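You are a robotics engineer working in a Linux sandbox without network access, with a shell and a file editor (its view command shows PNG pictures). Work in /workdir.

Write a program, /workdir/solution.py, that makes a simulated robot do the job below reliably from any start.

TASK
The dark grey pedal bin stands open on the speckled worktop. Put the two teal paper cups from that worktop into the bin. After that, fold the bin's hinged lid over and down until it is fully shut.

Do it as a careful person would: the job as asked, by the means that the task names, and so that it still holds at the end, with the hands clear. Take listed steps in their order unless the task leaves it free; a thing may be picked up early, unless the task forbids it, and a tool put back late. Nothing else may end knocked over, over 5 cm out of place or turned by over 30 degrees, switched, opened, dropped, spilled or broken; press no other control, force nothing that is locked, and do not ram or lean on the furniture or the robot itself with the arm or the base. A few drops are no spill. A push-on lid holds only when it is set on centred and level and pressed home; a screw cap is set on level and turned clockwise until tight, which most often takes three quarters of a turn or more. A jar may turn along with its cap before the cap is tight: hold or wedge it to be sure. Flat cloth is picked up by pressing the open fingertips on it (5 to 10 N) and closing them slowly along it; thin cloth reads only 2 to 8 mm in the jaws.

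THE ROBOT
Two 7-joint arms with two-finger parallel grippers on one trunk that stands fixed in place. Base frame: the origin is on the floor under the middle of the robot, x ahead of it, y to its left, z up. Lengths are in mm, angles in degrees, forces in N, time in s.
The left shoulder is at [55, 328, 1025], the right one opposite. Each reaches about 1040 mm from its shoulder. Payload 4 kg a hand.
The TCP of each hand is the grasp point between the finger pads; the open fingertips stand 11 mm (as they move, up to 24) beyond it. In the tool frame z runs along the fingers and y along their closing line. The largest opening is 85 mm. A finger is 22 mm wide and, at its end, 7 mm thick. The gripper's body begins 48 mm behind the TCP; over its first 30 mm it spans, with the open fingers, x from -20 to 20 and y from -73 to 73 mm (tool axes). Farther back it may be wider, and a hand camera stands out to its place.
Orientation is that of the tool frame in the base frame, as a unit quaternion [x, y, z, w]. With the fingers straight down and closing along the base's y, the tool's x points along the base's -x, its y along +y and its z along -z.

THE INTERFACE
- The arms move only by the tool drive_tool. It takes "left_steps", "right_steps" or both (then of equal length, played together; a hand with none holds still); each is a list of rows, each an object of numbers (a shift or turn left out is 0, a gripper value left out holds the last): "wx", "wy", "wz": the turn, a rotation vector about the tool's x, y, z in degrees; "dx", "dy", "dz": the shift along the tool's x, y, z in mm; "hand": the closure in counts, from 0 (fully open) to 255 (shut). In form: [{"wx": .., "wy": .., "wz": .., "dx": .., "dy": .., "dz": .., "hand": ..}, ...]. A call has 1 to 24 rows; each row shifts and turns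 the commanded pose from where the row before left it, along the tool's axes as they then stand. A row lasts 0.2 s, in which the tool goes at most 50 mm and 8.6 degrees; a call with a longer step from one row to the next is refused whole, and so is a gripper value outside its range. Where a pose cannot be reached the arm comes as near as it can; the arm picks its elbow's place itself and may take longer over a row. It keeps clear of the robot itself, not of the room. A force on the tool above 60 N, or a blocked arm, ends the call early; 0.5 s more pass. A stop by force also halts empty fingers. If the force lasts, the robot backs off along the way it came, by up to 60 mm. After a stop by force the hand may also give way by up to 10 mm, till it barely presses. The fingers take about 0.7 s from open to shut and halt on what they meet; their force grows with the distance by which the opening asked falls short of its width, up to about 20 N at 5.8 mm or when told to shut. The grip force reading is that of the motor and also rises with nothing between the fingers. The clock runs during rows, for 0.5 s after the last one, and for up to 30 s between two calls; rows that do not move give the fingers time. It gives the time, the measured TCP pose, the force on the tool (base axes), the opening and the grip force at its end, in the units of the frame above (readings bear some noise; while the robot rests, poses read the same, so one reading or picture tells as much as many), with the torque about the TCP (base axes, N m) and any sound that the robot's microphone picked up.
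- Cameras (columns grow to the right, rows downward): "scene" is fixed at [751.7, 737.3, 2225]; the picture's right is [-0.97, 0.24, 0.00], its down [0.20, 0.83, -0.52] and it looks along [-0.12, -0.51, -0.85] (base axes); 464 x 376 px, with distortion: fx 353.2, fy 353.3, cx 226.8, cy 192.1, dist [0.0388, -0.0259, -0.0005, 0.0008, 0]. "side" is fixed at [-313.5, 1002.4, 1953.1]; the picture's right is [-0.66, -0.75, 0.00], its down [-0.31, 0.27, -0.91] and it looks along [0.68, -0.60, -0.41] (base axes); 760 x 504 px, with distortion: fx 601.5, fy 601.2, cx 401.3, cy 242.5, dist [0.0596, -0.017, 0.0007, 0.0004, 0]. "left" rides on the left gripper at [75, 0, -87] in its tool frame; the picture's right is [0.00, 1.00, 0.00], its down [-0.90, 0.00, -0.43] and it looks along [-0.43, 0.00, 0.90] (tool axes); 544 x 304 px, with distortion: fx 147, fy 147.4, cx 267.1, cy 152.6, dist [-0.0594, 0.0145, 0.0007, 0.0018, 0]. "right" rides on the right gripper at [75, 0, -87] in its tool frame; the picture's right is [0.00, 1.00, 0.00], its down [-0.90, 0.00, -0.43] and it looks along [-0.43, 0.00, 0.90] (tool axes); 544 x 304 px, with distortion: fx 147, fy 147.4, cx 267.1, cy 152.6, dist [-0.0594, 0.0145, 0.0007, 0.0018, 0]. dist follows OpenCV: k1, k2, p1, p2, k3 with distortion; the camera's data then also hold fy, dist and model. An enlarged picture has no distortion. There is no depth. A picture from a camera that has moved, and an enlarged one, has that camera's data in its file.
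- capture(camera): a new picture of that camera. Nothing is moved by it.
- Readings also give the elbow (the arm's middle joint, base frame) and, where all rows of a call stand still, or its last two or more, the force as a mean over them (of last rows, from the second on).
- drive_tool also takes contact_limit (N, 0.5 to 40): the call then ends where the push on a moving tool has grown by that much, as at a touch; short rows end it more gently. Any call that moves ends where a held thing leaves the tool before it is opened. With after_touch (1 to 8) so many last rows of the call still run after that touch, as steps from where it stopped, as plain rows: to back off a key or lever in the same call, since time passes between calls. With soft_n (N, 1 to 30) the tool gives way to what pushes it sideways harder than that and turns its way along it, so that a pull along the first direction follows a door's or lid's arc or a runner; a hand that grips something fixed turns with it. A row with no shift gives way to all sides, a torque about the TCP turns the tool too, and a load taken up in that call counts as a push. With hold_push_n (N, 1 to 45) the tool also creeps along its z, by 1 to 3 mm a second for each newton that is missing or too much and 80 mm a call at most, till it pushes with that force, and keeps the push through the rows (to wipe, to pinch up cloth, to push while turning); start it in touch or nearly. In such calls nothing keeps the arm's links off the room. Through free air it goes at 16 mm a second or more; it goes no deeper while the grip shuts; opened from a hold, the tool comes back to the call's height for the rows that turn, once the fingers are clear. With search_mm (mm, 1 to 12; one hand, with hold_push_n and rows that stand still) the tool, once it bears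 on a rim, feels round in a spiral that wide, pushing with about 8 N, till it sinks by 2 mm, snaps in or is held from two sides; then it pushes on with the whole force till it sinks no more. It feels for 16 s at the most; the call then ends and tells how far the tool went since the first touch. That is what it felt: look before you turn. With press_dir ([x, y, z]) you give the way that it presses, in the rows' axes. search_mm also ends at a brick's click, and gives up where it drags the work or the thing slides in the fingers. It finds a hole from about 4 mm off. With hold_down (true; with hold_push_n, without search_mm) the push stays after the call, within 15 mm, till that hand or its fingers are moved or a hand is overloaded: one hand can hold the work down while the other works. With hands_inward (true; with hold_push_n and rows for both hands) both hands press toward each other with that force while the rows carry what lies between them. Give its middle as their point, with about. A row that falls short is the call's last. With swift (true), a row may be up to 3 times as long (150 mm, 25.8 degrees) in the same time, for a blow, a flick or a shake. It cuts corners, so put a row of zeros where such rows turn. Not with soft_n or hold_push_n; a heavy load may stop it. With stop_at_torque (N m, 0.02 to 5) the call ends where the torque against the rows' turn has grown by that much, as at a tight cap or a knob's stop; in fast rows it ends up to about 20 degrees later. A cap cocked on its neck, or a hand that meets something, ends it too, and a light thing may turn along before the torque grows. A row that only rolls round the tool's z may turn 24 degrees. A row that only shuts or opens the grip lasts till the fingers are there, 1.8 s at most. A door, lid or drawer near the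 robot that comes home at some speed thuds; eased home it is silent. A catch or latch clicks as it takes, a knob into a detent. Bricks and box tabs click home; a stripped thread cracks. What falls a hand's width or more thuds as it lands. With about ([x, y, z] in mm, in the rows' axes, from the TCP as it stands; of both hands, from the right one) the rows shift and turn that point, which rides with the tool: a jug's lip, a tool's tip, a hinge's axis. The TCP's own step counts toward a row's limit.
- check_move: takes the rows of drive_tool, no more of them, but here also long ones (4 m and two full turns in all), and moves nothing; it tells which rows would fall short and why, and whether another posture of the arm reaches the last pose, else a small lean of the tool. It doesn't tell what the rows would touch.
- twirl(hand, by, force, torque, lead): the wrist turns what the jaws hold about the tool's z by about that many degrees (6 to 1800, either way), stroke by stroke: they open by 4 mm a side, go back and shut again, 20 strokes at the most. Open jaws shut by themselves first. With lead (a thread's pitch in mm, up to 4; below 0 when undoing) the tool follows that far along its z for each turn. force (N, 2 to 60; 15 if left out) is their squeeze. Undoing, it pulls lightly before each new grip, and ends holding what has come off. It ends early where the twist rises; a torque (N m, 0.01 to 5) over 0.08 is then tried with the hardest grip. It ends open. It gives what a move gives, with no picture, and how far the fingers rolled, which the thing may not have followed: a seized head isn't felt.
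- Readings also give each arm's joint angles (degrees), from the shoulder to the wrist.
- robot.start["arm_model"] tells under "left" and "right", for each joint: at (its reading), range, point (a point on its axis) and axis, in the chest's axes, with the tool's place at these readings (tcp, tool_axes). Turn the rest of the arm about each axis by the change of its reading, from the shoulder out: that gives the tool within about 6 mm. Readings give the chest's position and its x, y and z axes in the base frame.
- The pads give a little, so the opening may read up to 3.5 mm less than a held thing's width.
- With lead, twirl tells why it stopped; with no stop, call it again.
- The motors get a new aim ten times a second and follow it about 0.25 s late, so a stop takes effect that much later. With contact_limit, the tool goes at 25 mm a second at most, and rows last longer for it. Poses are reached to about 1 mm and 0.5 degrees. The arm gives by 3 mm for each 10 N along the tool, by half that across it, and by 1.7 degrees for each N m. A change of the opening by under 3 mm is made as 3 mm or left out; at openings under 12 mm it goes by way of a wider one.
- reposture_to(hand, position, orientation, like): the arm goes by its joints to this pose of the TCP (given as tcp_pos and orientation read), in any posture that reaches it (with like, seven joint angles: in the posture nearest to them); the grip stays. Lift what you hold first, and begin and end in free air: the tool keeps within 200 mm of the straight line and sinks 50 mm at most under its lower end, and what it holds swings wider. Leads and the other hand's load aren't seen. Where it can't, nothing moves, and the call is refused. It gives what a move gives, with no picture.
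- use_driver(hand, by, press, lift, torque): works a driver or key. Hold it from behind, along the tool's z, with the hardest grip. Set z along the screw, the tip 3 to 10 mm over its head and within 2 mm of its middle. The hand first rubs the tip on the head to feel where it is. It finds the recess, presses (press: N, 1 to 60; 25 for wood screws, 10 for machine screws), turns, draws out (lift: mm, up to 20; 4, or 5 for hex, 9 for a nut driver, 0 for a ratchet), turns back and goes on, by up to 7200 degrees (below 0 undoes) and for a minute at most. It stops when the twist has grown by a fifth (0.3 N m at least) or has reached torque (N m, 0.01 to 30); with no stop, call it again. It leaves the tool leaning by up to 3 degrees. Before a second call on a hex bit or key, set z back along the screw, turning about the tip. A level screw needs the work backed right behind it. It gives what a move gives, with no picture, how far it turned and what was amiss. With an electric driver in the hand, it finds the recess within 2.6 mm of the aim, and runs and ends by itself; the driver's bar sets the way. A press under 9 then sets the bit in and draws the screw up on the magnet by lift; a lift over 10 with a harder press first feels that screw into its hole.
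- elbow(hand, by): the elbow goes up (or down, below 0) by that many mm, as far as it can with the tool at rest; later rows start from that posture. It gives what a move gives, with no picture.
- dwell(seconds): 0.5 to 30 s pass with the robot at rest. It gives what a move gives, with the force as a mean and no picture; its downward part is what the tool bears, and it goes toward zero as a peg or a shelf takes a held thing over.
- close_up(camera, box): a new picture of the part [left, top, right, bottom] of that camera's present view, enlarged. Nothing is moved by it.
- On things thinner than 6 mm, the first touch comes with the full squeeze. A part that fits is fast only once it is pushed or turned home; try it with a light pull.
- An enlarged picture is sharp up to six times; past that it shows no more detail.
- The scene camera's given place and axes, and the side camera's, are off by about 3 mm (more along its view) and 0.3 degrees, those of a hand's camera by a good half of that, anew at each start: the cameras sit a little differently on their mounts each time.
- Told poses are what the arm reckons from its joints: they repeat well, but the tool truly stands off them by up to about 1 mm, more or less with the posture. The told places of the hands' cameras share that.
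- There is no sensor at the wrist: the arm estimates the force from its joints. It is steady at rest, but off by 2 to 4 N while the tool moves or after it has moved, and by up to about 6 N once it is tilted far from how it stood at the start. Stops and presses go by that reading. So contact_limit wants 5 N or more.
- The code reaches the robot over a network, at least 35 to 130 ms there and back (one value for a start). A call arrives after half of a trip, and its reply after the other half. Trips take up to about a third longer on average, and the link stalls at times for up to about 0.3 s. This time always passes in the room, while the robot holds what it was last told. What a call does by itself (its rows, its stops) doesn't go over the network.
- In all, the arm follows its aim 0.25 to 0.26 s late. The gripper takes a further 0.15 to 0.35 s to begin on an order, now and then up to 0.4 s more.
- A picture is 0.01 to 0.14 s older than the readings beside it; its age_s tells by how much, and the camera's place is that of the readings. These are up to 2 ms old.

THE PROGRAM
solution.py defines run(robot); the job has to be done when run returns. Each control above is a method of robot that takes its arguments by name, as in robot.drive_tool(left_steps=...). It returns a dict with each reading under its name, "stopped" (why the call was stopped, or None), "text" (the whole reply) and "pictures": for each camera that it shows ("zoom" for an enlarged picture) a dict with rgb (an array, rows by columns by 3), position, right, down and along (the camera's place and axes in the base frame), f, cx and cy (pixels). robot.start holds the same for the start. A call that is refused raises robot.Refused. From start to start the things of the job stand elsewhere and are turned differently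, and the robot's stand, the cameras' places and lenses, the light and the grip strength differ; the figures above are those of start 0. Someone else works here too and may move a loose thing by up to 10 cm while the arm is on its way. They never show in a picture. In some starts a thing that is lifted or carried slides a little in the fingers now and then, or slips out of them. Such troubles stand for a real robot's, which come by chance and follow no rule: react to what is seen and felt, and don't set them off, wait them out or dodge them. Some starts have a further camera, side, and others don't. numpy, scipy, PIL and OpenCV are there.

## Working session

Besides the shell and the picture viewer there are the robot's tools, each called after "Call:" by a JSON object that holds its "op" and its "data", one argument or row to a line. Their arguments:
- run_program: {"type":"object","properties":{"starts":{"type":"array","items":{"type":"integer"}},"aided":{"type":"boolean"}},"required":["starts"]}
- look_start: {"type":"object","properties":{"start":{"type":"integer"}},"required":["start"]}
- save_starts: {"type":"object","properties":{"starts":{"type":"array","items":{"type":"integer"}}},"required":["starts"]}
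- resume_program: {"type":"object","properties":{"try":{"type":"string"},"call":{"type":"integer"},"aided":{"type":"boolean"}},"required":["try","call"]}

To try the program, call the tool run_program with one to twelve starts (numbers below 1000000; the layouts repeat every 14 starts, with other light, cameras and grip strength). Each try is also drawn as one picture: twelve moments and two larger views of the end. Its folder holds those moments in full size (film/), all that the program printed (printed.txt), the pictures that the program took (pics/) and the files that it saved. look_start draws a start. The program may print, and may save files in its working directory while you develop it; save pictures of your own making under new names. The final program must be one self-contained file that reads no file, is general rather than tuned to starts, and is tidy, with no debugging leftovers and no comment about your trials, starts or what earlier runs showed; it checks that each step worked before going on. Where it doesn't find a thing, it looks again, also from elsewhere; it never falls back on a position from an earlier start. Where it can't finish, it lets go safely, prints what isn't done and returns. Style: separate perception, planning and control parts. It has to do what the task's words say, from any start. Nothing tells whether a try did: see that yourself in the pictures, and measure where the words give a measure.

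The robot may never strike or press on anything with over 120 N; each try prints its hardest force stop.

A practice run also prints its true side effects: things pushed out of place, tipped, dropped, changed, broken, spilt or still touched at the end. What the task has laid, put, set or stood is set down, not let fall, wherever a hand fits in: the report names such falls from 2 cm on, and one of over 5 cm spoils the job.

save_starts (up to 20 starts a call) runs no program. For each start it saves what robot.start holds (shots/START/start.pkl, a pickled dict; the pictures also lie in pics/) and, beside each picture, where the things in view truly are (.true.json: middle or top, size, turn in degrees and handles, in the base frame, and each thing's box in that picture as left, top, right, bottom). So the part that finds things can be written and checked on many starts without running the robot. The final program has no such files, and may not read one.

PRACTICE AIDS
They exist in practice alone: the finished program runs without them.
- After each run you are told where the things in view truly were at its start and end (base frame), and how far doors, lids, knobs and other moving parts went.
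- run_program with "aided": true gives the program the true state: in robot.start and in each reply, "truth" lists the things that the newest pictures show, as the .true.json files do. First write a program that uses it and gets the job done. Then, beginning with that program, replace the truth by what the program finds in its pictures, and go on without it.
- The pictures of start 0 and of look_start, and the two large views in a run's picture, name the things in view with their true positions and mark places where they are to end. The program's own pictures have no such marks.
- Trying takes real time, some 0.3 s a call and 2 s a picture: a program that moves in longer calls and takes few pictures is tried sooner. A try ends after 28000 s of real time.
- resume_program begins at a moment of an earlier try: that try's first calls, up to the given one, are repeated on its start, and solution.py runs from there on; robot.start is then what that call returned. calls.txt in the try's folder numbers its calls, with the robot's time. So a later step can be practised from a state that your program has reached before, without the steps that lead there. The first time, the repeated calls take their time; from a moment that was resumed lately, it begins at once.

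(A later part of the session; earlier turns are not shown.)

```bash
cd /workdir && cat src/00_head.py src/10_see.py src/12_see.py
```

```text
"""Put two paper cups into a pedal bin, then fold its lid shut.

Lengths are in mm, angles in degrees, places in the robot's base frame.
The file has four parts: shapes, perception, planning, and control with the job itself.
"""
import contextlib
import itertools
from dataclasses import dataclass, field, replace

import cv2
import numpy as np
from scipy import ndimage
from scipy.spatial.transform import Rotation

# ======================================================================================
# Shapes: what the things of the job measure, and small geometric helpers
# ======================================================================================

UP = np.array([0.0, 0.0, 1.0])
HANDS = ("left", "right")
CUP_COUNT = 2

WORKTOP_Z = 910.0
BIN_FLOOR_Z = WORKTOP_Z + 24.0
BIN_RIM_Z = WORKTOP_Z + 345.0
BIN_INNER, BIN_OUTER = 115.0, 125.0
PEDAL_BAR = (58.0, BIN_INNER)  # on the bin's floor, from the middle away from the hinge
HINGE_Z = BIN_RIM_Z + 4.0
LID_RADIUS, LID_UNDERSIDE = 123.5, -1.0
LID_OPEN, LID_AJAR, LID_SHUT = 94.0, 12.0, 3.0
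LID_DOME = ([0.0, 50.0, 85.0, 112.0, LID_RADIUS], [38.0, 35.0, 29.0, 18.0, 9.0])  # radius, height
TAB_END, TAB_HALF_WIDTH = 270.0, 36.0
CUP_HALF, CUP_FOOT, CUP_MOUTH, CUP_LIP = 39.0, 24.5, 34.0, 36.0
CUP_BAND = (-26.0, 21.0)  # the teal band, along the axis from the cup's middle
CUP_TAPER = np.degrees(np.arctan2(CUP_MOUTH - CUP_FOOT, 2 * CUP_HALF))
CUP_LEAN = np.degrees(np.arctan2(CUP_LIP - CUP_FOOT, 2 * CUP_HALF))  # of one on its side


def unit(v):
    v = np.asarray(v, float)
    return v / np.maximum(np.linalg.norm(v, axis=-1, keepdims=True), 1e-9)


def dot(a, b):
    return np.einsum("...i,...i->...", a, b)


def heading(azimuth):
    """The level unit vector(s) of an azimuth."""
    a = np.radians(azimuth)
    return np.stack([np.cos(a), np.sin(a), np.zeros_like(a)], -1)


def azimuth_of(v):
    return np.degrees(np.arctan2(v[..., 1], v[..., 0]))


def angle_between(a, b):
    return np.degrees(np.arccos(np.clip(dot(unit(a), unit(b)), -1, 1)))


def turn(axis, angle):
    return Rotation.from_rotvec(unit(axis) * angle, degrees=True).as_matrix()


def at_height(xy, z):
    xy = np.asarray(xy, float)[..., :2]
    return np.concatenate([xy, np.full_like(xy[..., :1], z)], -1)


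def tool_frame(along, closing):
    """Tool axes as columns, from the fingers' direction and roughly their closing line."""
    z = unit(along)
    x = unit(np.cross(closing, z))
    return np.stack([x, np.cross(z, x), z], -1)


def leaning_tool(azimuth, lean, camera_ahead=True):
    """Fingers down and leaning toward an azimuth, with a level closing line."""
    along = heading(azimuth) * np.sin(np.radians(lean)) - UP * np.cos(np.radians(lean))
    return tool_frame(along, heading(azimuth + (-90 if camera_ahead else 90)))


def cup_radius(along):
    return np.interp(along, [-CUP_HALF, CUP_HALF], [CUP_FOOT, CUP_MOUTH])


def cup_drop(axis_z):
    """How far a cup's lowest point lies under its middle, from its axis' upward part."""
    level = np.sqrt(np.maximum(1 - axis_z ** 2, 1e-6))
    return np.maximum(CUP_HALF * axis_z + CUP_FOOT * level, -CUP_HALF * axis_z + CUP_LIP * level)


@dataclass
class Cup:
    """A cup's middle and its axis from foot to mouth, in the base or in the tool frame."""
    middle: np.ndarray
    axis: np.ndarray

    def seen_from(self, position, axes):
        return Cup((self.middle - position) @ axes, self.axis @ axes)

    def carried_by(self, position, axes):
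        return Cup(position + self.middle @ axes.T, self.axis @ axes.T)

    @property
    def standing(self):
        return self.axis[2] > 0.95

    @property
    def lying(self):
        return abs(self.axis[2]) <= 0.95


@dataclass
class Bin:
    """The bin's place, the azimuth from its middle to the hinge, and the lid's angle."""
    xy: np.ndarray
    hinge: float
    lid: float = LID_OPEN

    @property
    def mouth(self):
        return at_height(self.xy, BIN_RIM_Z)

    @property
    def pivot(self):
        return at_height(self.xy, HINGE_Z) + BIN_OUTER * heading(self.hinge)

    def lid_axes(self, angle=None):
        """The lid's directions: from hinge to tab, along the hinge, and out of its dome."""
        a = np.radians(self.lid if angle is None else angle)[..., None]
        back = heading(self.hinge)
        return UP * np.sin(a) - back * np.cos(a), heading(self.hinge + 90), UP * np.cos(a) + back * np.sin(a)

    def lid_point(self, out, across, up, angle=None):
        a, b, c = self.lid_axes(angle)
        out, across, up = (np.asarray(v, float)[..., None] for v in (out, across, up))
        return self.pivot + out * a + across * b + up * c


# ======================================================================================
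# Perception: known shapes fitted to calibrated pictures
# ======================================================================================

CUP_SEEN, CUP_SEEN_IN_BIN = 0.5, 0.4  # the scores from which a fitted cup counts as seen
SPECKLED = 0.014  # the grain from which a surface counts as speckled


class Picture:
    """A picture with its camera's geometry."""

    def __init__(self, data, camera):
        self.camera = camera
        self.rgb = np.asarray(data["rgb"], np.float32)
        self.height, self.width = self.rgb.shape[:2]
        self.position = np.array(data["position"], float)
        self.axes = np.array([data["right"], data["down"], data["along"]], float).T
        self.focal = np.array([data["f"], data.get("fy") or data["f"]], float)
        self.centre = np.array([data["cx"], data["cy"]], float)
        self.dist = np.array(data["dist"] if data.get("dist") is not None else np.zeros(5), float)
        grey = self.rgb.mean(-1)
        self.planes = {("grey", 0): grey / np.percentile(grey, 80)}
        self.faint = 0.012  # the slope of brightness from which an edge counts

    def plane(self, name, blur=0.0):
        """A measure of each pixel, blurred over so many pixels."""
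        blur = round(2 ** (round(2 * np.log2(blur)) / 2), 2) if blur > 0.3 else 0
        if (name, 0) not in self.planes:
            self.planes[name, 0] = getattr(self, name)().astype(np.float32)
        if (name, blur) not in self.planes:
            self.planes[name, blur] = cv2.GaussianBlur(self.planes[name, 0], (0, 0), blur)
        return self.planes[name, blur]

    def teal(self):
        """How teal each pixel is, from 0 to 1, once the colour cast is taken out."""
        level = self.rgb.mean(-1)
        cast = np.median((self.rgb / (level[..., None] + 1))[self.plane("grey") > 0.5], 0)
        red, green, blue = np.moveaxis(self.rgb / cast, -1, 0)
        return np.clip(((np.minimum(green, blue) - red - 0.5 * np.abs(blue - green)) / (level + 15) - 0.04) / 0.3, 0, 1)

    def grain(self):
        """The strength of fine light grain without direction, as the worktop has; zero at edges and in the dark."""
        down, right = np.gradient(np.log(self.plane("grey", 1.0) + 0.1))
        a, b, c = (cv2.GaussianBlur(v, (0, 0), 3.0) for v in (down * down, right * right, down * right))
        spread = np.hypot(a - b, 2 * c)
        weak, strong = np.sqrt(np.maximum(a + b - spread, 0)), np.sqrt(a + b + spread)
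        return cv2.medianBlur(weak * (strong < 2.2 * weak) * (self.plane("grey", 2.0) > 0.4), 5)

    def edges(self):
        """Twice the direction across the edge at each pixel, as a vector of length up to one."""
        down, right = np.gradient(np.log(self.plane("grey", 1.0) + 0.1))
        doubled = np.stack([right * right - down * down, 2 * right * down], -1)
        return doubled / (right * right + down * down + self.faint ** 2)[..., None]

    def sample(self, name, pixels, blur=0.0):
        plane = self.plane(name, blur)
        values = [ndimage.map_coordinates(layer, [pixels[..., 1], pixels[..., 0]], order=1, mode="nearest")
                  for layer in np.moveaxis(np.atleast_3d(plane), -1, 0)]
        return np.stack(values, -1) if plane.ndim == 3 else values[0]

    def scale(self, point):
        """Pixels to a millimetre at a point."""
        return self.focal[0] / max((point - self.position) @ self.axes[:, 2], 60)

    def project(self, points):
        """Pixels of points, and whether they fall in the picture."""
        local = (points - self.position) @ self.axes
        depth = np.maximum(local[..., 2], 1e-3)
        x, y = np.clip(local[..., 0] / depth, -3, 3), np.clip(local[..., 1] / depth, -3, 3)
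        k1, k2, p1, p2, k3 = self.dist
        r2 = x * x + y * y
        gain = 1 + r2 * (k1 + r2 * (k2 + r2 * k3))
        bent = [x * gain + 2 * p1 * x * y + p2 * (r2 + 2 * x * x), y * gain + p1 * (r2 + 2 * y * y) + 2 * p2 * x * y]
        pixels = np.stack(bent, -1) * self.focal + self.centre
        size = np.array([self.width, self.height])
        widest = 1.5 * ((np.maximum(self.centre, size - self.centre) / self.focal) ** 2).sum()
        return pixels, (local[..., 2] > 20) & (r2 < widest) & ((pixels >= 1) & (pixels <= size - 2)).all(-1)

    def on_level(self, pixel, z):
        """The point at height z that a pixel shows, or None."""
        matrix = np.array([[self.focal[0], 0, self.centre[0]], [0, self.focal[1], self.centre[1]], [0, 0, 1]])
        ray = self.axes @ [*cv2.undistortPoints(np.array([[pixel]], float), matrix, self.dist)[0, 0], 1]
        return self.position + ray * (z - self.position[2]) / ray[2] if ray[2] < -0.05 and self.position[2] > z else None

    def box_round(self, point, radius):
        """The part of the picture that shows a ball round a point, or None."""
        directions = unit([d for d in itertools.product((-1, 0, 1), repeat=3) if any(d)])
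        if not self.project(point)[1]:
            return None
        pixels = self.project(point + radius * directions)[0]
        low, high = np.maximum(pixels.min(0), 0), np.minimum(pixels.max(0), [self.width, self.height])
        return [int(v) for v in (*low, *np.ceil(high))] if (high - low).min() > 8 else None

    def outline(self, loops):
        """Along the outline of stacked closed loops: pixels, outward normals, spacing, and presence in the picture."""
        pixels, inside = self.project(loops)
        first = pixels[..., 0, :, :]
        normals = (np.roll(first, -1, -2) - np.roll(first, 1, -2))[..., ::-1] * [0.5, -0.5]
        normals *= np.sign(dot(normals, first).sum(-1))[..., None, None]
        outermost = np.argmax(dot(pixels, normals[..., None, :, :]), -2)[..., None, :, None]
        pixels = np.take_along_axis(pixels, outermost, -3)[..., 0, :, :]
        return pixels, unit(normals), np.linalg.norm(normals, axis=-1), inside[..., 0, :]

    def step(self, name, pixels, normals, reach):
        """A measure just inside and just outside an outline."""
        return (self.sample(name, pixels + side * reach * normals, 0.6 * reach) for side in (-1, 1))

    def edge(self, pixels, normals, reach):
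        """How well the picture's edges run along an outline, up to about 1."""
        doubled = np.stack([normals[..., 0] ** 2 - normals[..., 1] ** 2, 2 * normals[..., 0] * normals[..., 1]], -1)
        return dot(self.sample("edges", pixels, 0.6 * reach), doubled) * np.hypot(1, reach / 6)


def climb(score, start, steps, rounds):
    """The best parameters near a start by pattern search; score takes them in rows."""
    best, steps = np.array(start, float), np.array(steps, float)
    moves = np.array(sorted(itertools.product((-1, 0, 1), repeat=len(best)), key=np.count_nonzero))[:60]
    for _ in range(8 * rounds):
        values = score(best + moves * steps)
        pick = np.argmax(values)
        best += moves[pick] * steps
        if pick == 0:
            steps, rounds = steps / 2, rounds - 1
            if not rounds:
                break
    return best, values[pick]


def peaks(values, places, spacing, count):
    """The places of the highest values, no two of them nearer than a spacing."""
    values, found = np.array(values, float), []
    while len(found) < count and values.max() > -np.inf:
        found.append(places[np.argmax(values)])
        values[np.linalg.norm(places - found[-1], axis=-1) < spacing] = -np.inf
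    return found


def level_grid(xs, ys, z):
    return np.stack([*np.meshgrid(xs, ys, indexing="ij"), np.full((len(xs), len(ys)), z)], -1)


AROUND = heading(np.arange(0, 360, 7.5))


def behind_lid(points, eye, bin_):
    """Whether the lid hides points from an eye."""
    out, _, up = (v[..., None, :] for v in bin_.lid_axes())
    middle = bin_.pivot[..., None, :] + LID_RADIUS * out
    near, far = dot(eye - middle, up), dot(points - middle, up)
    crossing = eye + (points - eye) * (near / np.where(near * far < 0, near - far, 1))[..., None]
    return (near * far < 0) & (np.linalg.norm(crossing - middle, axis=-1) < LID_RADIUS + 4)


def bin_evidence(picture, bin_, reach):
    """How well a picture shows a bin's mouth, foot and lid, each from 0 to 1. The bin may be a stack."""
    reach = max(reach * picture.scale(bin_.mouth.reshape(-1, 3)[0]), 0.9)
    mouth = bin_.mouth[..., None, :] + BIN_INNER * AROUND + UP
    pixels, normals, _, seen = picture.outline(mouth[..., None, :, :])
    inner, outer = picture.step("grey", pixels, normals, reach)
    seen &= ~behind_lid(mouth, picture.position, bin_) & (AROUND @ heading(bin_.hinge)[..., None] < 0.94)[..., 0]
    dark = np.exp(-(inner / 0.3) ** 2)
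    parts = [seen * dark * np.tanh((outer - inner) / 0.3)]

    foot = at_height(bin_.xy, WORKTOP_Z + 4)[..., None, :] + BIN_OUTER * AROUND
    pixels, normals, _, seen = picture.outline(foot[..., None, :, :])
    inner, outer = picture.step("grey", pixels, normals, reach)
    seen &= (dot(unit(picture.position - foot), AROUND) > 0.08) & ~behind_lid(foot, picture.position, bin_)
    parts.append(seen * np.tanh((outer - inner) / 0.6))

    out, across, up = (v[..., None, None, :] for v in bin_.lid_axes())
    radii, heights = np.array([[LID_RADIUS, *LID_DOME[0][:0:-1]], [LID_UNDERSIDE, *LID_DOME[1][:0:-1]]])[..., None, None]
    radial = AROUND[:, :1] * out + AROUND[:, 1:2] * across
    rings = bin_.pivot[..., None, None, :] + LID_RADIUS * out + heights * up + radii * radial
    pixels, normals, _, seen = picture.outline(rings)
    inner, outer = picture.step("grey", pixels, normals, reach)
    parts.append(seen * (AROUND[:, 0] > -0.9) * np.tanh(np.abs(outer - inner) / (0.15 * (outer + inner) + 0.03)))
    return np.stack([part.mean(-1) for part in parts], -1)


def bin_score(pictures, rows, lid, reach):
    """The fit to the pictures of bins given as rows of x, y and the hinge's azimuth; hand cameras count most."""
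    bins = Bin(rows[:, :2], rows[:, 2], lid)
    weights = [(1.0 if picture.camera in HANDS else 0.15 if reach < 4 else 0.6) for picture in pictures]
    return sum(w * bin_evidence(picture, bins, reach) @ [1.0, 0.5, 0.4] for w, picture in zip(weights, pictures))


def refine_bin(pictures, bin_):
    """The bin near a guess that fits the pictures best, and its score."""
    row, hinge_shows = [*bin_.xy, bin_.hinge], bin_.lid > LID_AJAR
< truncated lines 331-333 >
...ach), row, steps, rounds)
    return Bin(row[:2], row[2], bin_.lid), score


def find_bin(pictures):
    """The open bin, found by its black mouth, or None."""
    places = level_grid(np.arange(380, 1150, 12), np.arange(-950, 950, 12), BIN_RIM_Z).reshape(-1, 3)
    votes = 0
    for picture in pictures:
        (near, seen), (far, _) = (picture.project(places[:, None] + radius * AROUND[::2]) for radius in (102, 140))
        inner, outer = picture.sample("grey", near, 0.7), picture.sample("grey", far, 0.7)
        votes = votes + (seen * np.exp(-(inner / 0.12) ** 2) * np.clip((outer - inner) / 0.2, 0, 1)).mean(-1)
    fits = []
    for place in peaks(votes, places[:, :2], 60, 3):
        rows = np.array([[*place, hinge] for hinge in range(-180, 180, 4)])
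        hinges = peaks(bin_score(pictures, rows, LID_OPEN, 8), rows[:, 2:], 15, 2)
        fits += [refine_bin(pictures, Bin(place, hinge[0])) for hinge in hinges]
    best = max(fits, key=lambda fit: fit[1])[0]
    return best if max(bin_evidence(picture, best, 4)[0] for picture in pictures) > 0.2 else None


def fit_lid(pictures, bin_):
    """The bin with its lid at the angle that fits the pictures best."""
    angles = np.linspace(0, LID_OPEN, 95)
    scores = bin_score(pictures, np.tile([*bin_.xy, bin_.hinge], (len(angles), 1)), angles, 4)
    return replace(bin_, lid=angles[np.argmax(scores)])


def hidden_by_bin(points, eye, bin_):
    """Whether the bin or its lid hides points outside it from an eye."""
    toward = eye - points
    below_rim = np.clip((BIN_RIM_Z - points[..., 2]) / np.maximum(toward[..., 2], 1e-6), 0, 1)
    offset, toward = points[..., :2] - bin_.xy, toward[..., :2]
    nearest = offset + np.clip(-dot(offset, toward) / dot(toward, toward), 0, below_rim)[..., None] * toward
    return (np.linalg.norm(nearest, axis=-1) < BIN_OUTER + 6) | behind_lid(points[None], eye, bin_)[0]


def cup_evidence(picture, cup, reach, squash=np.eye(3)):
    """How well a picture shows a cup's teal band, its lip and its bottom, each up to about 1. The cup may be a stack."""
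    scale = picture.scale(cup.middle.reshape(-1, 3)[0])
    reach = max(reach * scale, 0.9)
    middle, axis = cup.middle[..., None, :], cup.axis[..., None, :]
    height = dot(picture.position - middle, axis)
    front = picture.position - middle - height[..., None] * axis
    distance = np.linalg.norm(front, axis=-1) + 1e-6
    facing = (cup_radius(0) + height * (CUP_MOUTH - CUP_FOOT) / (2 * CUP_HALF)) / distance

    def outline(along, radius, angle):
        radial = np.cos(angle)[..., None] * unit(front) + np.sin(angle)[..., None] * np.cross(axis, unit(front))
        points = middle + np.asarray(along)[..., None] * axis + np.asarray(radius)[..., None] * radial @ squash
        return picture.outline(points[..., None, :, :])

    corners, places = [0, 18, 25, 43, 50], np.arange(50)
    along = np.interp(places, corners, np.array(CUP_BAND)[[0, 0, 1, 1, 0]])
    angle = np.interp(places, corners, [-1, 1, 1, -1, -1]) * np.arccos(np.clip(facing, -1, 1))
    pixels, normals, spacing, seen = outline(along, cup_radius(along), angle)
    inner, outer = picture.step("teal", pixels, normals, reach)
    contrast = inner - outer - 0.4 * np.exp(-inner / 0.12)
    band = (seen * np.clip(4 - 4 * facing, 0, 1) * spacing * contrast).sum(-1) / (200 * scale)

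    angle = np.radians(azimuth_of(AROUND))
    pixels, normals, _, seen = outline(CUP_HALF - 1.5, CUP_LIP - 1, angle)
    lip = (seen * ((np.cos(angle) > facing) | (height > CUP_HALF)) * picture.edge(pixels, normals, reach)).mean(-1)

    pixels, normals, _, seen = outline(1.5 - CUP_HALF, CUP_FOOT, angle)
    share = 2 * CUP_HALF / np.maximum(height + CUP_HALF, 2 * CUP_HALF)
    through_mouth = np.hypot(share * distance + (1 - share) * CUP_FOOT * np.cos(angle), (1 - share) * CUP_FOOT * np.sin(angle))
    seen &= (np.cos(angle) > facing) | (height < -CUP_HALF) | (through_mouth < CUP_MOUTH)
    return np.stack([band, lip, (seen * picture.edge(pixels, normals, reach)).mean(-1)], -1)


def cup_score(pictures, cup, reach, squash=np.eye(3)):
    """The fit of cups to the pictures; the nearer a camera, the more it counts."""
    place = cup.middle.reshape(-1, 3)[0]
    weights = np.array([np.linalg.norm(picture.position - place) ** (-1.0 if reach > 4 else -2.0) for picture in pictures])
    weights /= weights.sum()
    return sum(w * cup_evidence(picture, cup, reach, squash) @ [1.0, 0.8, 0.4] for w, picture in zip(weights, pictures))


def resting_cups(rows, rise, floor):
    """Cups at rest from rows of x, y and azimuth, with their axis risen by an angle."""
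    axis = heading(rows[..., -1]) * np.cos(np.radians(rise)) + UP * np.sin(np.radians(rise))
    return Cup(at_height(rows, floor + cup_drop(axis.ravel()[2])), axis)


def fit_cup(pictures, near, spread, floor=WORKTOP_Z, others=()):
    """The resting cup that fits best round a place and apart from others, and its score.

    It may stand, lie or be upside down; it is taken to lean on something only where that fits clearly better.
    """
    def apart(points):
        return np.all([np.linalg.norm(points[..., :2] - other.middle[:2], axis=-1) > 48 for other in others], 0)

    steps = np.arange(-spread, spread + 1, 8.0)
    places = level_grid(near[0] + steps, near[1] + steps, 0).reshape(-1, 3)
    fits = []
    for rise, handicap in ((90, 0), (-90, 0), (CUP_LEAN, 0), (30, 0.15), (45, 0.15), (60, 0.15)):
        if handicap and max(score for _, score in fits) > 2 * CUP_SEEN:
            break
        rows = np.concatenate([places + [0, 0, azimuth] for azimuth in (range(0, 360, 30) if abs(rise) < 90 else [0])])
        values = cup_score(pictures, resting_cups(rows, rise, floor), 8) * apart(rows)
        for row in peaks(values, rows, 25, 3 if handicap or abs(rise) == 90 else 8):
            for reach, step in ((5, 4.0), (2.5, 2.0), (1.5, 0.8)):
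                row, _ = climb(lambda rows: cup_score(pictures, resting_cups(rows, rise, floor), reach),
                               row[:2 + (abs(rise) < 90)], [step, step, 2 * step][:2 + (abs(rise) < 90)], 2)
            cup = resting_cups(row, rise, floor)
            fits.append((cup, cup_score(pictures, cup, 2.5) * apart(row) - handicap))
    return max(fits, key=lambda fit: fit[1])


def teal_places(picture, floor=WORKTOP_Z):
    """Where cups would stand that made the teal spots of a picture, with each spot's area in square mm."""
    count, _, stats, middles = cv2.connectedComponentsWithStats((picture.plane("teal", 0.7) > 0.3).astype(np.uint8))
    for k in range(1, count):
        place = picture.on_level(middles[k], floor + CUP_HALF - 4)
        if place is not None and 250 < place[0] < 1300 and abs(place[1]) < 1200:
            area = stats[k, cv2.CC_STAT_AREA] / picture.scale(place) ** 2
            place = place + 22 * heading(azimuth_of(place - picture.position))
            if stats[k, cv2.CC_STAT_AREA] >= 3 and 60 < area < 12000:
                yield place, area


def is_teal_cup(pictures, cup):
    """Whether some picture shows a fitted cup's band and some its lip."""
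    band, lip, _ = np.max([cup_evidence(picture, cup, 2.5) for picture in pictures], 0)
    return band > 0.08 and lip > 0.35


def fit_held_cup(pictures, load, position, axes):
    """How a held cup sits in the jaws now; it counts as slid or swung only where that fits clearly better."""
    squash = axes @ np.diag([1, 1 if is_pinched(load) else 0.92, 1]) @ axes.T

    def slid(rows):
        swing = Rotation.from_rotvec(rows[..., 2:] * [0, 1, 0], degrees=True)
        return Cup(swing.apply(load.middle) + rows[..., :1] * [1, 0, 0] + rows[..., 1:2] * [0, 0, 1], swing.apply(load.axis))

    def score(rows, reach):
        return cup_score(pictures, slid(rows).carried_by(position, axes), reach, squash) - np.abs(rows) @ [0.004, 0.004, 0.003]

    rows = np.array(list(itertools.product(range(-12, 13, 4), range(-8, 25, 4), range(-40, 41, 8))), float)
    fits = []
    for row in [np.zeros(3), *peaks(score(rows, 3), rows, 12, 3)]:
        for reach in (3, 1.5):
            row, value = climb(lambda rows: score(rows, reach), row, [reach / 2, reach / 2, reach], 2)
        fits.append((row, value))
    row, value = max(fits, key=lambda fit: fit[1])
    return slid(row) if value > max(0.5, score(np.zeros((1, 3)), 1.5)[0] + 0.15) else load


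def at_pixels(mask, pixels):
    return ndimage.map_coordinates(mask, [pixels[..., 1], pixels[..., 0]], order=0) > 0


def covers_cup(picture, cup, pixels):
    """Which pixels show a cup."""
    front = np.cross(cup.axis, [0.6, 0.8, 0.01])
    radial = AROUND[:, :1] * unit(front) + AROUND[:, 1:2] * unit(np.cross(cup.axis, front))
    points = np.concatenate([cup.middle + side * (CUP_HALF + 5) * cup.axis + (radius + 9) * radial
                             for side, radius in ((1, CUP_LIP), (-1, CUP_FOOT))])
    mask = np.zeros((picture.height, picture.width), np.uint8)
    cv2.fillConvexPoly(mask, cv2.convexHull(np.round(picture.project(points)[0]).astype(np.int32)), 1)
    return at_pixels(mask, pixels)


def grain_round(picture, cups, bin_):
    """How grainy a picture shows the surface right round some cups."""
    ring = np.concatenate([at_height(cup.middle, WORKTOP_Z) + radius * AROUND for cup in cups for radius in (60, 75)])
    pixels, seen = picture.project(ring)
    seen &= ~hidden_by_bin(ring, picture.position, bin_) & ~np.any([covers_cup(picture, cup, pixels) for cup in cups], 0)
    return np.percentile(picture.sample("grain", pixels[seen]), 65) if seen.sum() > 15 else 0.0


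class Worktop:
    """Where the speckled worktop is bare, and how high other things on it may stand."""

    CELL = 10.0

    def __init__(self, pictures, bin_, cups):
        self.cells = level_grid(np.arange(200, 1300, self.CELL), np.arange(-1100, 1100, self.CELL), WORKTOP_Z)
        voxels = self.cells[:, :, None] + np.arange(16)[:, None] * self.CELL * UP
        seen, clear = np.zeros((2, *voxels.shape[:-1]), int)
        for picture in pictures:
            usual = grain_round(picture, cups, bin_)
            if usual > SPECKLED:
                speckled = cv2.medianBlur((picture.plane("grain") > max(0.4 * usual, 0.8 * SPECKLED)).astype(np.uint8), 9)
                pixels, inside = picture.project(voxels)
                inside[inside] = ~hidden_by_bin(voxels[inside], picture.position, bin_)
                shown = pixels[inside]
                seen += inside
                clear[inside] += np.any([at_pixels(speckled, shown), *(covers_cup(picture, cup, shown) for cup in cups)], 0)
        from_bin = np.linalg.norm(self.cells[..., :2] - bin_.xy, axis=-1)
        under_cups = np.any([np.linalg.norm(self.cells[..., :2] - cup.middle[:2], axis=-1) < 30 for cup in cups], 0)
        parts, _ = ndimage.label(ndimage.binary_opening(clear[..., 0] > 0.6 * seen[..., 0], iterations=2) | under_cups)
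        self.bare = np.isin(parts, parts[under_cups])
        extent = np.zeros(self.bare.shape, np.uint8)
        corners = np.argwhere(self.bare | (from_bin < BIN_OUTER))[:, ::-1]
        cv2.fillConvexPoly(extent, cv2.convexHull(corners.astype(np.int32)), 1)
        self.insets = self.CELL * (ndimage.distance_transform_edt(extent) - ndimage.distance_transform_edt(1 - extent))
        inland = (self.insets > 25) & (from_bin > BIN_OUTER + 12)
        standing = np.logical_and.accumulate((seen > 0) & (clear == 0), axis=-1) & inland[..., None]
        standing = ndimage.binary_opening(standing, np.ones((2, 2, 2)))
        standing[0, 0, 0] = True
        self.distances = self.CELL * ndimage.distance_transform_edt(~standing)

    def lookup(self, table, points):
        index = (points[..., :table.ndim] - self.cells[0, 0, :table.ndim]) / self.CELL
        return ndimage.map_coordinates(table, np.moveaxis(index[None], -1, 0), order=1, mode="nearest")[0]

    def free_points(self):
        """Places with room to stand a cup."""
        return self.cells[ndimage.distance_transform_edt(self.bare) * self.CELL >= 50][:, :2]

    def inset(self, points):
        """How far places lie inside the worktop's edge."""
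        return self.lookup(self.insets, points)

    def clutter(self, points):
        """How far points are from the other things on the worktop."""
        return self.lookup(self.distances, points) + np.maximum(points[..., 2] - WORKTOP_Z - 15 * self.CELL, 0)


class Eyes:
    """Takes the pictures and makes out the things in them."""

    def __init__(self, robot):
        self.robot = robot
        self.cameras = [camera for camera in (*HANDS, "scene", "side") if camera in robot.start["pictures"]]

    def views(self, cameras=None):
        return [Picture(self.robot.capture(camera=camera)["pictures"][camera], camera) for camera in cameras or self.cameras]

    def close_ups(self, views, point, radius, bin_=None):
        """Enlarged pictures round a point, from the three nearest views in which the bin does not hide it."""
        views = [view for view in views
                 if view.box_round(point, radius) and not (bin_ and hidden_by_bin(point, view.position, bin_))]
        views.sort(key=lambda view: np.linalg.norm(view.position - point))
        replies = [self.robot.close_up(camera=view.camera, box=view.box_round(point, radius)) for view in views[:3]]
        return [Picture(reply["pictures"]["zoom"], view.camera) for reply, view in zip(replies, views)]

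    def cups(self, views, bin_):
        """The cups on the worktop, and the close-ups that showed them."""
        spots = [spot for view in views for spot in teal_places(view) if np.linalg.norm(spot[0][:2] - bin_.xy) > BIN_OUTER + 10]
        support = [sum(min(area, 1500) for other, area in spots if np.linalg.norm(other - place) < 50) for place, _ in spots]
        fits, pictures = [], []
        for place in peaks(support, np.array([place for place, _ in spots]), 55, 5) if spots else ():
            zooms = self.close_ups(views, place, 170, bin_)
            cup, score = fit_cup(zooms, place, 32) if zooms else (None, 0)
            if (score > CUP_SEEN and is_teal_cup(zooms, cup)
                    and any(grain_round(zoom, [cup], bin_) > SPECKLED for zoom in zooms)
                    and all(np.linalg.norm(cup.middle - other.middle) > 45 for other, _ in fits)):
                fits.append((cup, score))
                pictures += zooms
        return [cup for cup, _ in sorted(fits, key=lambda fit: -fit[1])], pictures

    def cups_in_bin(self, camera, bin_, most):
        """The cups on the bin's floor, as a camera above it shows them. Only sharp edges count, as the floor has a glare."""
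        zooms = self.close_ups(self.views([camera]), at_height(bin_.xy, BIN_FLOOR_Z + CUP_HALF), 130)
        for zoom in zooms:
            zoom.faint = 0.025
        cups = []
        while zooms and len(cups) < most:
            cup, score = fit_cup(zooms, bin_.xy, 88, BIN_FLOOR_Z, cups)
            if score < CUP_SEEN_IN_BIN:
                break
            cups.append(cup)
        return cups
```

```bash
cd /workdir && cat src/20_plan.py
```

```text
# ======================================================================================
# Planning: the arm as a chain of balls, the room as distances, paths by least squares
# ======================================================================================

OPEN_WIDTH = 85.0
PINCH_WIDTH = 30.0  # the jaws' opening before they shut on a cup's wall
HAND_CAMERA = np.array([75.0, 0.0, -87.0])  # in the tool frame
CHANCE = np.random.default_rng(0)
SLEEVE, FINGER, LOAD = 1, 2, 3  # kinds of ball besides the arm's own (0)


def fingertip(width):
    """How far the fingertips stand beyond the TCP."""
    return np.interp(width, [0, 30, 60, OPEN_WIDTH], [24.5, 23.5, 18.5, 11.0])


def is_pinched(load):
    """Whether a cup, given in the tool frame, is held by its wall rather than across."""
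    return abs(load.middle[1]) > 15


def loose_width(load):
    """The opening at which the jaws go round a cup without touching it."""
    return PINCH_WIDTH if is_pinched(load) else OPEN_WIDTH


def hand_balls(width, load):
    """Rows of x, y, z, radius and kind that cover the hand, in the tool frame."""
    tip, pad = fingertip(width), width / 2 + 7
    knuckle = np.interp(width, [0, OPEN_WIDTH], [34, 58])
    body = [(0, 0, z, 38.5) for z in range(-128, -265, -19)]
    body += [(0, -18, -80, 24), (0, 18, -80, 24), (82, 0, -104, 19), (52, 0, -118, 14),
             (-40, -8, -100, 16), (-40, 8, -100, 16), (-40, 0, -114, 18), (45, 0, -180, 20)]
    body += [(61, y, -156, 17) for y in (-32, 0, 32)]
    fingers = []
    for side in (-1, 1):
        body += [(0, side * 53, -86, 17), (0, side * (knuckle + 53) / 2, tip - 81, 17),
                 (0, side * knuckle, tip - 60, 17), (0, side * (pad + 1), tip - 47, 14)]
        fingers += [(x, side * pad, tip - back, 7.5) for x in (-4.5, 4.5) for back in (6, 18, 31)]
    rows = [(*b, SLEEVE) for b in body] + [(*b, FINGER) for b in fingers]
    if load is not None:
        rows += [(*(load.middle + s * load.axis), r, LOAD) for s, r in ((-18, 29), (2, 32), (22, 36))]
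    return np.array(rows, float)


class Arm:
    """Kinematics of one arm; every method takes any stack of postures."""

    def __init__(self, start, name):
        model = start["arm_model"][name]
        chest, axes = np.array(start["chest position"]), np.array(start["chest axes"]).T
        self.name = name
        self.zero = np.array(model["at"])
        self.low, self.high = np.array(model["range"]).T
        self.points = np.array(model["point"]) @ axes.T + chest
        self.axes = unit(np.array(model["axis"]) @ axes.T)
        self.skews = np.cross(np.eye(3), self.axes[:, None])
        self.tcp = axes @ model["tcp"] + chest
        self.tool_axes = Rotation.from_matrix(axes @ np.array(model["tool_axes"]).T).as_matrix()
        self.shoulder, elbow, wrist = self.points[[1, 3, 5]]
        self.span = np.linalg.norm(elbow - self.shoulder) + np.linalg.norm(wrist - elbow)
        self.hand_length = np.linalg.norm(self.tcp - wrist)
        balls = [(2, self.shoulder + (elbow - self.shoulder) * f, 54) for f in (0.3, 0.5, 0.7, 0.85)]
        balls += [(2, elbow, 70)]
        balls += [(3, elbow + (wrist - elbow) * f, r) for f, r in ((0.2, 56), (0.36, 47), (0.5, 41), (0.62, 39))]
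        for side in (-1, 1):
            wide = side * self.axes[5]
            balls += [(4, wrist + unit(elbow - wrist) * d + wide * w, 37) for d, w in ((88, 3), (58, 8), (29, 15), (0, 19))]
            balls += [(5, wrist + unit(self.tcp - wrist) * 26 + wide * 14, 37)]
        self.ball_links, self.ball_points, self.ball_radii = map(np.array, zip(*balls))

    def links(self, q):
        """Rotation and shift of each link from the model's posture."""
        a = np.radians(q - self.zero)[..., None, None]
        steps = np.eye(3) + np.sin(a) * self.skews + (1 - np.cos(a)) * (self.skews @ self.skews)
        offsets = self.points - np.einsum("...jab,jb->...ja", steps, self.points)
        rotations, shifts = [steps[..., 0, :, :]], [offsets[..., 0, :]]
        for j in range(1, 7):
            shifts.append(shifts[-1] + np.einsum("...ab,...b->...a", rotations[-1], offsets[..., j, :]))
            rotations.append(rotations[-1] @ steps[..., j, :, :])
        return np.stack(rotations, -3), np.stack(shifts, -2)

    def tool(self, q, links=None):
        rotations, shifts = links or self.links(q)
        return rotations[..., 6, :, :] @ self.tcp + shifts[..., 6, :], rotations[..., 6, :, :] @ self.tool_axes

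    def elbow(self, q):
        rotations, shifts = self.links(q)
        return rotations[..., 2, :, :] @ self.points[3] + shifts[..., 2, :]

    def jacobian(self, q):
        """The tool's pose and its rates per radian, with shifts in units of 300 mm."""
        rotations, shifts = links = self.links(q)
        position, axes = self.tool(q, links)
        joint_axes = np.einsum("...jab,jb->...ja", rotations, self.axes)
        joint_points = np.einsum("...jab,jb->...ja", rotations, self.points) + shifts
        linear = np.cross(joint_axes, position[..., None, :] - joint_points) / 300
        return position, axes, np.swapaxes(np.concatenate([linear, joint_axes], -1), -1, -2)

    def solve(self, q, position, axes, rounds=40):
        """Postures for tool poses by least joint motion from q, and whether they got there."""
        q = np.array(np.broadcast_arrays(q, position[..., :1])[0], float)
        for _ in range(rounds):
            now, now_axes, jacobian = self.jacobian(q)
            twist = Rotation.from_matrix((axes @ np.swapaxes(now_axes, -1, -2)).reshape(-1, 3, 3)).as_rotvec()
            error = np.concatenate([(position - now) / 300, twist.reshape(now.shape)], -1)
            miss = np.linalg.norm(error, axis=-1)
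            if miss.max() < 2e-4:
                break
            gram = jacobian @ np.swapaxes(jacobian, -1, -2) + (1e-4 + 0.02 * miss[..., None, None] ** 2) * np.eye(6)
            step = np.degrees(np.einsum("...ij,...i->...j", jacobian, np.linalg.solve(gram, error[..., None])[..., 0]))
            step *= np.minimum(1, 25 / np.maximum(np.abs(step).max(-1, keepdims=True), 1e-9))
            q = np.clip(q + step, self.low + 4, self.high - 4)
        return q, miss < 3e-3

    def seeds(self, position, axes):
        """Rough elbow-up postures for tool poses, one per swivel and way of folding the shoulder."""
        wrist = position - axes[..., 2] * self.hand_length
        bearing = azimuth_of(wrist - self.shoulder)[..., None] * self.axes[0, 2]
        patterns = np.array([[-150, -35, -40, 60, -20, 75, 0], [-120, -35, -80, 60, -45, 75, 0],
                             [-30, 35, -140, 60, 20, 75, 0], [30, 35, 140, 60, -20, 75, 0],
                             [150, -35, 40, 60, 20, 75, 0]], float)
        q = np.array(np.broadcast_arrays(patterns, bearing[..., None])[0])
        q[..., 0] = np.clip(q[..., 0] + bearing, self.low[0] + 10, self.high[0] - 10)
        now = self.tool(q)[1]
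        wanted = axes[..., None, :, 0]
        roll = np.degrees(np.arctan2(dot(wanted, now[..., 1]), dot(wanted, now[..., 0])))
        q[..., 6] = np.clip(roll * np.sign(self.axes[6] @ self.tool_axes[:, 2]), -165, 165)
        return q

    def postures(self, position, axes):
        """Several postures for each tool pose, and which of them reach it."""
        return self.solve(self.seeds(position, axes), position[..., None, :], axes[..., None, :, :])

    def strain(self, q):
        """By how many degrees a posture is uncomfortably near each joint's ends and each singularity."""
        ends = np.minimum(q - self.low, self.high - q) - [18, 18, 18, 18, 22, 26, 22]
        singular = np.hypot(q[..., [1, 5]], np.abs(q[..., [2, 4]]) - 90) - 35
        return np.maximum(0, -np.concatenate([ends, singular], -1))


class Body:
    """An arm with its hand at some opening and, maybe, a cup in it."""

    def __init__(self, arm, width=OPEN_WIDTH, load=None):
        self.arm, self.load = arm, load
        hand = hand_balls(width, load)
        self.offsets = hand[:, :3]
        self.radii = np.r_[arm.ball_radii, hand[:, 3]]
        self.kinds = np.r_[np.zeros(len(arm.ball_radii)), hand[:, 4]]

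    def place(self, q):
        """The balls' middles, and the tool's position and axes."""
        arm = self.arm
        rotations, shifts = links = arm.links(q)
        position, axes = arm.tool(q, links)
        limbs = np.einsum("...jab,jb->...ja", rotations[..., arm.ball_links, :, :], arm.ball_points)
        hand = position[..., None, :] + self.offsets @ np.swapaxes(axes, -1, -2)
        return np.concatenate([limbs + shifts[..., arm.ball_links, :], hand], -2), position, axes


def corner(a, b):
    """Signed distance to the region where both of two square-set distances are negative."""
    return np.hypot(np.maximum(a, 0), np.maximum(b, 0)) + np.minimum(np.maximum(a, b), 0)


def lid_distance(points, bin_, angle=None):
    out, across, up = (dot(points - bin_.pivot, v[..., None, :]) for v in bin_.lid_axes(angle))
    radius = np.hypot(out - LID_RADIUS, across)
    disc = corner(radius - LID_RADIUS, np.maximum(LID_UNDERSIDE - up, up - np.interp(radius, *LID_DOME)))
    plan = corner(np.abs(across) - TAB_HALF_WIDTH, np.abs(out - TAB_END + 20) - 20)
    return np.minimum(disc, corner(plan, np.abs(up - 2) - 4))


def cup_distance(points, cup):
    along = (points - cup.middle) @ cup.axis
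    radius = np.sqrt(np.maximum(dot(points - cup.middle, points - cup.middle) - along ** 2, 0))
    return corner(radius - cup_radius(along) - 2, np.abs(along) - CUP_HALF)


@dataclass
class Room:
    """All that an arm has to keep clear of."""
    bin: Bin = None
    cups: list = field(default_factory=list)
    clutter: object = None  # maps points to their distance from things on the worktop
    other_arm: tuple = None  # middles and radii of its balls

    def bin_gaps(self, body, points, hollow=False):
        radius = np.linalg.norm(points[..., :2] - self.bin.xy, axis=-1)
        wall = np.maximum(radius - BIN_OUTER, BIN_INNER - radius) if hollow else radius - BIN_OUTER
        hinge = np.clip((points - self.bin.pivot) @ heading(self.bin.hinge + 90), -30, 30)
        block = np.linalg.norm(points - self.bin.lid_point(0, hinge, 0) + 3 * UP, axis=-1) - 14
        return np.minimum(corner(wall, points[..., 2] - BIN_RIM_Z), block) - body.radii

    def robot_gaps(self, body, points):
        front, side = np.where(body.kinds > 0, 90, -40), np.where(body.kinds > 0, 400, 140)
        gaps = corner(points[..., 0] - front, np.abs(points[..., 1]) - side)
        if self.other_arm is not None:
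            middles, radii = self.other_arm
            squares = dot(points, points)[..., None] - 2 * points @ middles.T + dot(middles, middles)
            gaps = np.minimum(gaps, (np.sqrt(np.maximum(squares, 0)) - radii).min(-1) - 25)
        return gaps - body.radii

    def gaps(self, body, points, hollow=False):
        """Each ball's clearance from each kind of obstacle, side by side."""
        floor = BIN_FLOOR_Z if hollow else WORKTOP_Z
        gaps = [np.where(body.kinds == LOAD, 999, points[..., 2] - floor - body.radii), self.robot_gaps(body, points)]
        if self.bin is not None:
            gaps += [self.bin_gaps(body, points, hollow), lid_distance(points, self.bin) - body.radii]
        if self.cups:
            gaps.append(np.min([cup_distance(points, cup) for cup in self.cups], 0) - body.radii)
        if self.clutter is not None and not hollow:
            gaps.append(self.clutter(points) - body.radii)
        return np.concatenate(gaps, -1)

    def clearance(self, body, q, hollow=False):
        return self.gaps(body, body.place(q)[0], hollow).min(-1)


def shortfall(value, wanted):
    return np.maximum(0, wanted - value)


def between(path, step=2.0):
    """A joint path with postures put in so that no joint moves more than a step at a time."""
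    parts = [np.linspace(a, b, int(np.abs(b - a).max() / step) + 2)[1:] for a, b in zip(path, path[1:])]
    return np.concatenate([path[:1], *parts])


def relax(arm, path, residuals, pinned=False, tension=0.1, swivel=0.0, rounds=40):
    """Least squares over a joint path: residuals at each posture, plus smoothness.

    swivel penalises motion that leaves the tool in place, which rows cannot command.
    Gives the path and its cost.
    """
    count = len(path)
    first = np.kron(np.diff(np.eye(count), axis=0), np.eye(7))
    second = np.kron(np.diff(np.eye(count), 2, axis=0), np.eye(7))
    smooth = tension ** 2 * (first.T @ first + 4 * second.T @ second)
    free = slice(7, -7) if pinned else slice(None)
    nudges = np.vstack([np.zeros(7), 0.02 * np.eye(7)])[:, None]

    def stiffness(q):
        if not swivel:
            return smooth
        idle = np.linalg.svd(arm.jacobian((q[1:] + q[:-1]) / 2)[2])[2][:, -1]
        drift = swivel * np.einsum("kj,kjn->kn", idle, first.reshape(count - 1, 7, -1))
        return smooth + drift.T @ drift

    def cost(q, matrix):
        return (residuals(q) ** 2).sum() + q.ravel() @ matrix @ q.ravel()

    damping, value = 0.05, np.inf
    for _ in range(rounds):
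        matrix = stiffness(path)
        probes = residuals(path + nudges)
        slopes = np.moveaxis(probes[1:] - probes[0], 0, 1) / 0.02
        normal = matrix.copy()
        for k, block in enumerate(slopes @ np.swapaxes(slopes, 1, 2)):
            normal[7 * k:7 * k + 7, 7 * k:7 * k + 7] += block
        gradient = np.einsum("kjr,kr->kj", slopes, probes[0]).ravel() + matrix @ path.ravel()
        before = value = (probes[0] ** 2).sum() + path.ravel() @ matrix @ path.ravel()
        for _ in range(8):
            step = np.zeros(7 * count)
            step[free] = np.linalg.solve((normal + damping * np.eye(7 * count))[free, free], -gradient[free])
            trial = np.clip(path + step.reshape(-1, 7), arm.low, arm.high)
            trial_cost = cost(trial, matrix)
            if trial_cost < before:
                path, value, damping = trial, trial_cost, damping / 3
                break
            damping = max(damping * 5, 0.01)
        if before - value < 1e-3 * before:
            break
    return path, value


def plan_transfer(body, room, start, goal, home, over_worktop=None):
    """A clear joint path between two postures, or None. A load is kept level and over the worktop."""
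    arm = body.arm
    ends = room.gaps(body, body.place(np.array([start, goal]))[0])
    share = np.linspace(0, 1, 25)[:, None]
    wanted = np.minimum(45, np.minimum(ends[0] + 200 * share, ends[1] + 200 * share[::-1]))
    needed = np.minimum(18, ends.min(0) - 4)

    def residuals(q):
        points, position, axes = body.place(q)
        gaps = room.gaps(body, points)
        parts = [0.3 * shortfall(gaps, wanted), shortfall(gaps, wanted - 18), 0.2 * arm.strain(q)]
        if body.load is not None:
            parts.append(0.2 * shortfall(60, angle_between(axes[..., 2], -UP) - 15)[..., None])
            parts.append(0.04 * np.clip(60 - over_worktop(position), 0, 250)[..., None])
        return np.concatenate(parts, -1)

    def bent(bends):
        """Paths that leave the straight one by so much at a third and at two thirds of the way."""
        weights = np.maximum(0, 1 - np.abs(3 * share - [1, 2]))
        return np.clip(start + share * (goal - start) + weights @ bends, arm.low + 10, arm.high - 10)

    def guesses():
        yield bent(np.zeros((2, 7)))
        for toward_home in (0.0, 0.4, 0.8) * 2:
            bends, spread = np.tile(toward_home * (home - (start + goal) / 2), (2, 1)), 16.0
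            for _ in range(4):
                trials = bends + spread * (CHANCE.normal(size=(50, 1, 7)) + 0.6 * CHANCE.normal(size=(50, 2, 7)))
                paths = bent(trials)
                costs = (residuals(paths) ** 2).sum((1, 2)) + 0.06 * (np.diff(paths, axis=1) ** 2).sum((1, 2))
                bends, spread = trials[np.argsort(costs)[:5]].mean(0), 0.7 * spread
            yield bent(bends)

    for path in guesses():
        path[[0, -1]] = start, goal
        path, _ = relax(arm, path, residuals, pinned=True, tension=0.25)
        if (room.gaps(body, body.place(between(path))[0]) >= needed).all():
            return path
    return None


@dataclass
class Lowering:
    """A joint path that takes a held cup from above the bin's mouth to its floor."""
    path: np.ndarray
    cost: float
    clearance: float
    fall: float
    tilt: float

    @property
    def good(self):
        return self.clearance > 10 and self.fall < 8 and self.tilt < 29

    @property
    def possible(self):
        return self.clearance > 4 and self.fall < 18


def resting_tilt(axis_z):
    """The angle between a cup's axis and the nearest way it can rest."""
    angle = np.degrees(np.arccos(np.clip(axis_z, -1, 1)))
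    return np.minimum(np.minimum(angle, 180 - angle), np.abs(angle - 90 + CUP_LEAN))


def plan_lowering(arm, load, room, leave_room, guess=None):
    """The best way found to set a held cup on the bin's floor; leave_room keeps it off the middle."""
    body = Body(arm, loose_width(load), load)
    bin_ = room.bin
    front = -heading(bin_.hinge)[:2]
    heights = np.linspace(BIN_RIM_Z + 35, BIN_FLOOR_Z + 2, 21)
    last = np.arange(len(heights)) == len(heights) - 1

    def cup_state(position, axes):
        middle, axis_z = position + axes @ load.middle, axes[..., 2, :] @ load.axis
        return middle[..., 2] - cup_drop(axis_z) - heights, middle[..., :2] - bin_.xy, resting_tilt(axis_z)

    def residuals(q):
        points, position, axes = body.place(q)
        high, place, tilt = cup_state(position, axes)
        offset = np.linalg.norm(place, axis=-1)
        from_bar = np.linalg.norm(place - np.clip(place @ front, *PEDAL_BAR)[..., None] * front, axis=-1)
        gaps = room.gaps(body, points, hollow=True)
        task = [np.where(high < 0, 3, 0.8) * high, 0.3 * shortfall(60, offset),
                last * shortfall(offset, 44 * leave_room),
                last * 0.5 * shortfall(from_bar, 40), last * 0.45 * shortfall(6, tilt)]
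        return np.concatenate([0.12 * shortfall(gaps, 26), 0.7 * shortfall(gaps, 15), 0.12 * arm.strain(q),
                               0.5 * shortfall(q[..., 3:4], 16), np.stack(task, -1)], -1)

    def polish(path, rounds):
        path, cost = relax(arm, path, residuals, tension=0.16, swivel=1.0, rounds=rounds)
        high, _, tilt = cup_state(*arm.tool(path))
        clearance = room.clearance(body, between(path, 1.0), True).min()
        return Lowering(path, cost + 2 * shortfall(clearance, 13) ** 2, clearance, high[-1] + 2, tilt[-1])

    guesses = [guess] if guess is not None else lowering_guesses(body, room, heights, residuals)
    drafts = sorted((polish(path, 8) for path in guesses), key=lambda plan: plan.cost)
    return min((polish(plan.path, 60) for plan in drafts[:4]), key=lambda plan: plan.cost, default=None)


def lowering_guesses(body, room, heights, residuals):
    """First paths to improve on: for each side of the floor and roll of the hand, the best posture."""
    arm, load = body.arm, body.load
    bearing = azimuth_of(room.bin.mouth - arm.shoulder)
    depth = np.linspace(0, 1, len(heights))
    positions, frames = [], []
    for roll, side, low_lean in ((0, 0, 20), (0, 180, 5), (0, 90, 12), (0, -90, 12), (70, 90, 12),
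                                 (-70, -90, 12), (180, 0, 12), (130, 45, 12), (-130, -45, 12)):
        leans = np.interp(depth, [0, 0.5, 1], [48, 20, low_lean])
        axes = np.array([leaning_tool(bearing, lean) @ turn(UP, roll) for lean in leans])
        middles = at_height(room.bin.xy, 0) + np.outer(40 * depth ** 2, heading(bearing + side))
        middles[:, 2] = heights + cup_drop(axes[:, 2] @ load.axis)
        positions.append(middles - axes @ load.middle)
        frames.append(axes)
    positions, frames = np.array(positions), np.array(frames)
    steps = [arm.postures(positions[:, -1], frames[:, -1])[0]]
    for k in range(len(heights) - 2, -1, -1):
        steps.append(arm.solve(steps[-1], positions[:, k, None], frames[:, k, None], rounds=8)[0])
    paths = np.stack(steps[::-1], -2)
    costs = (residuals(paths) ** 2).sum((-1, -2)) + 0.05 * (np.diff(paths, axis=-2) ** 2).sum((-1, -2))
    return [options[np.argmin(cost)] for options, cost in zip(paths, costs)]
```

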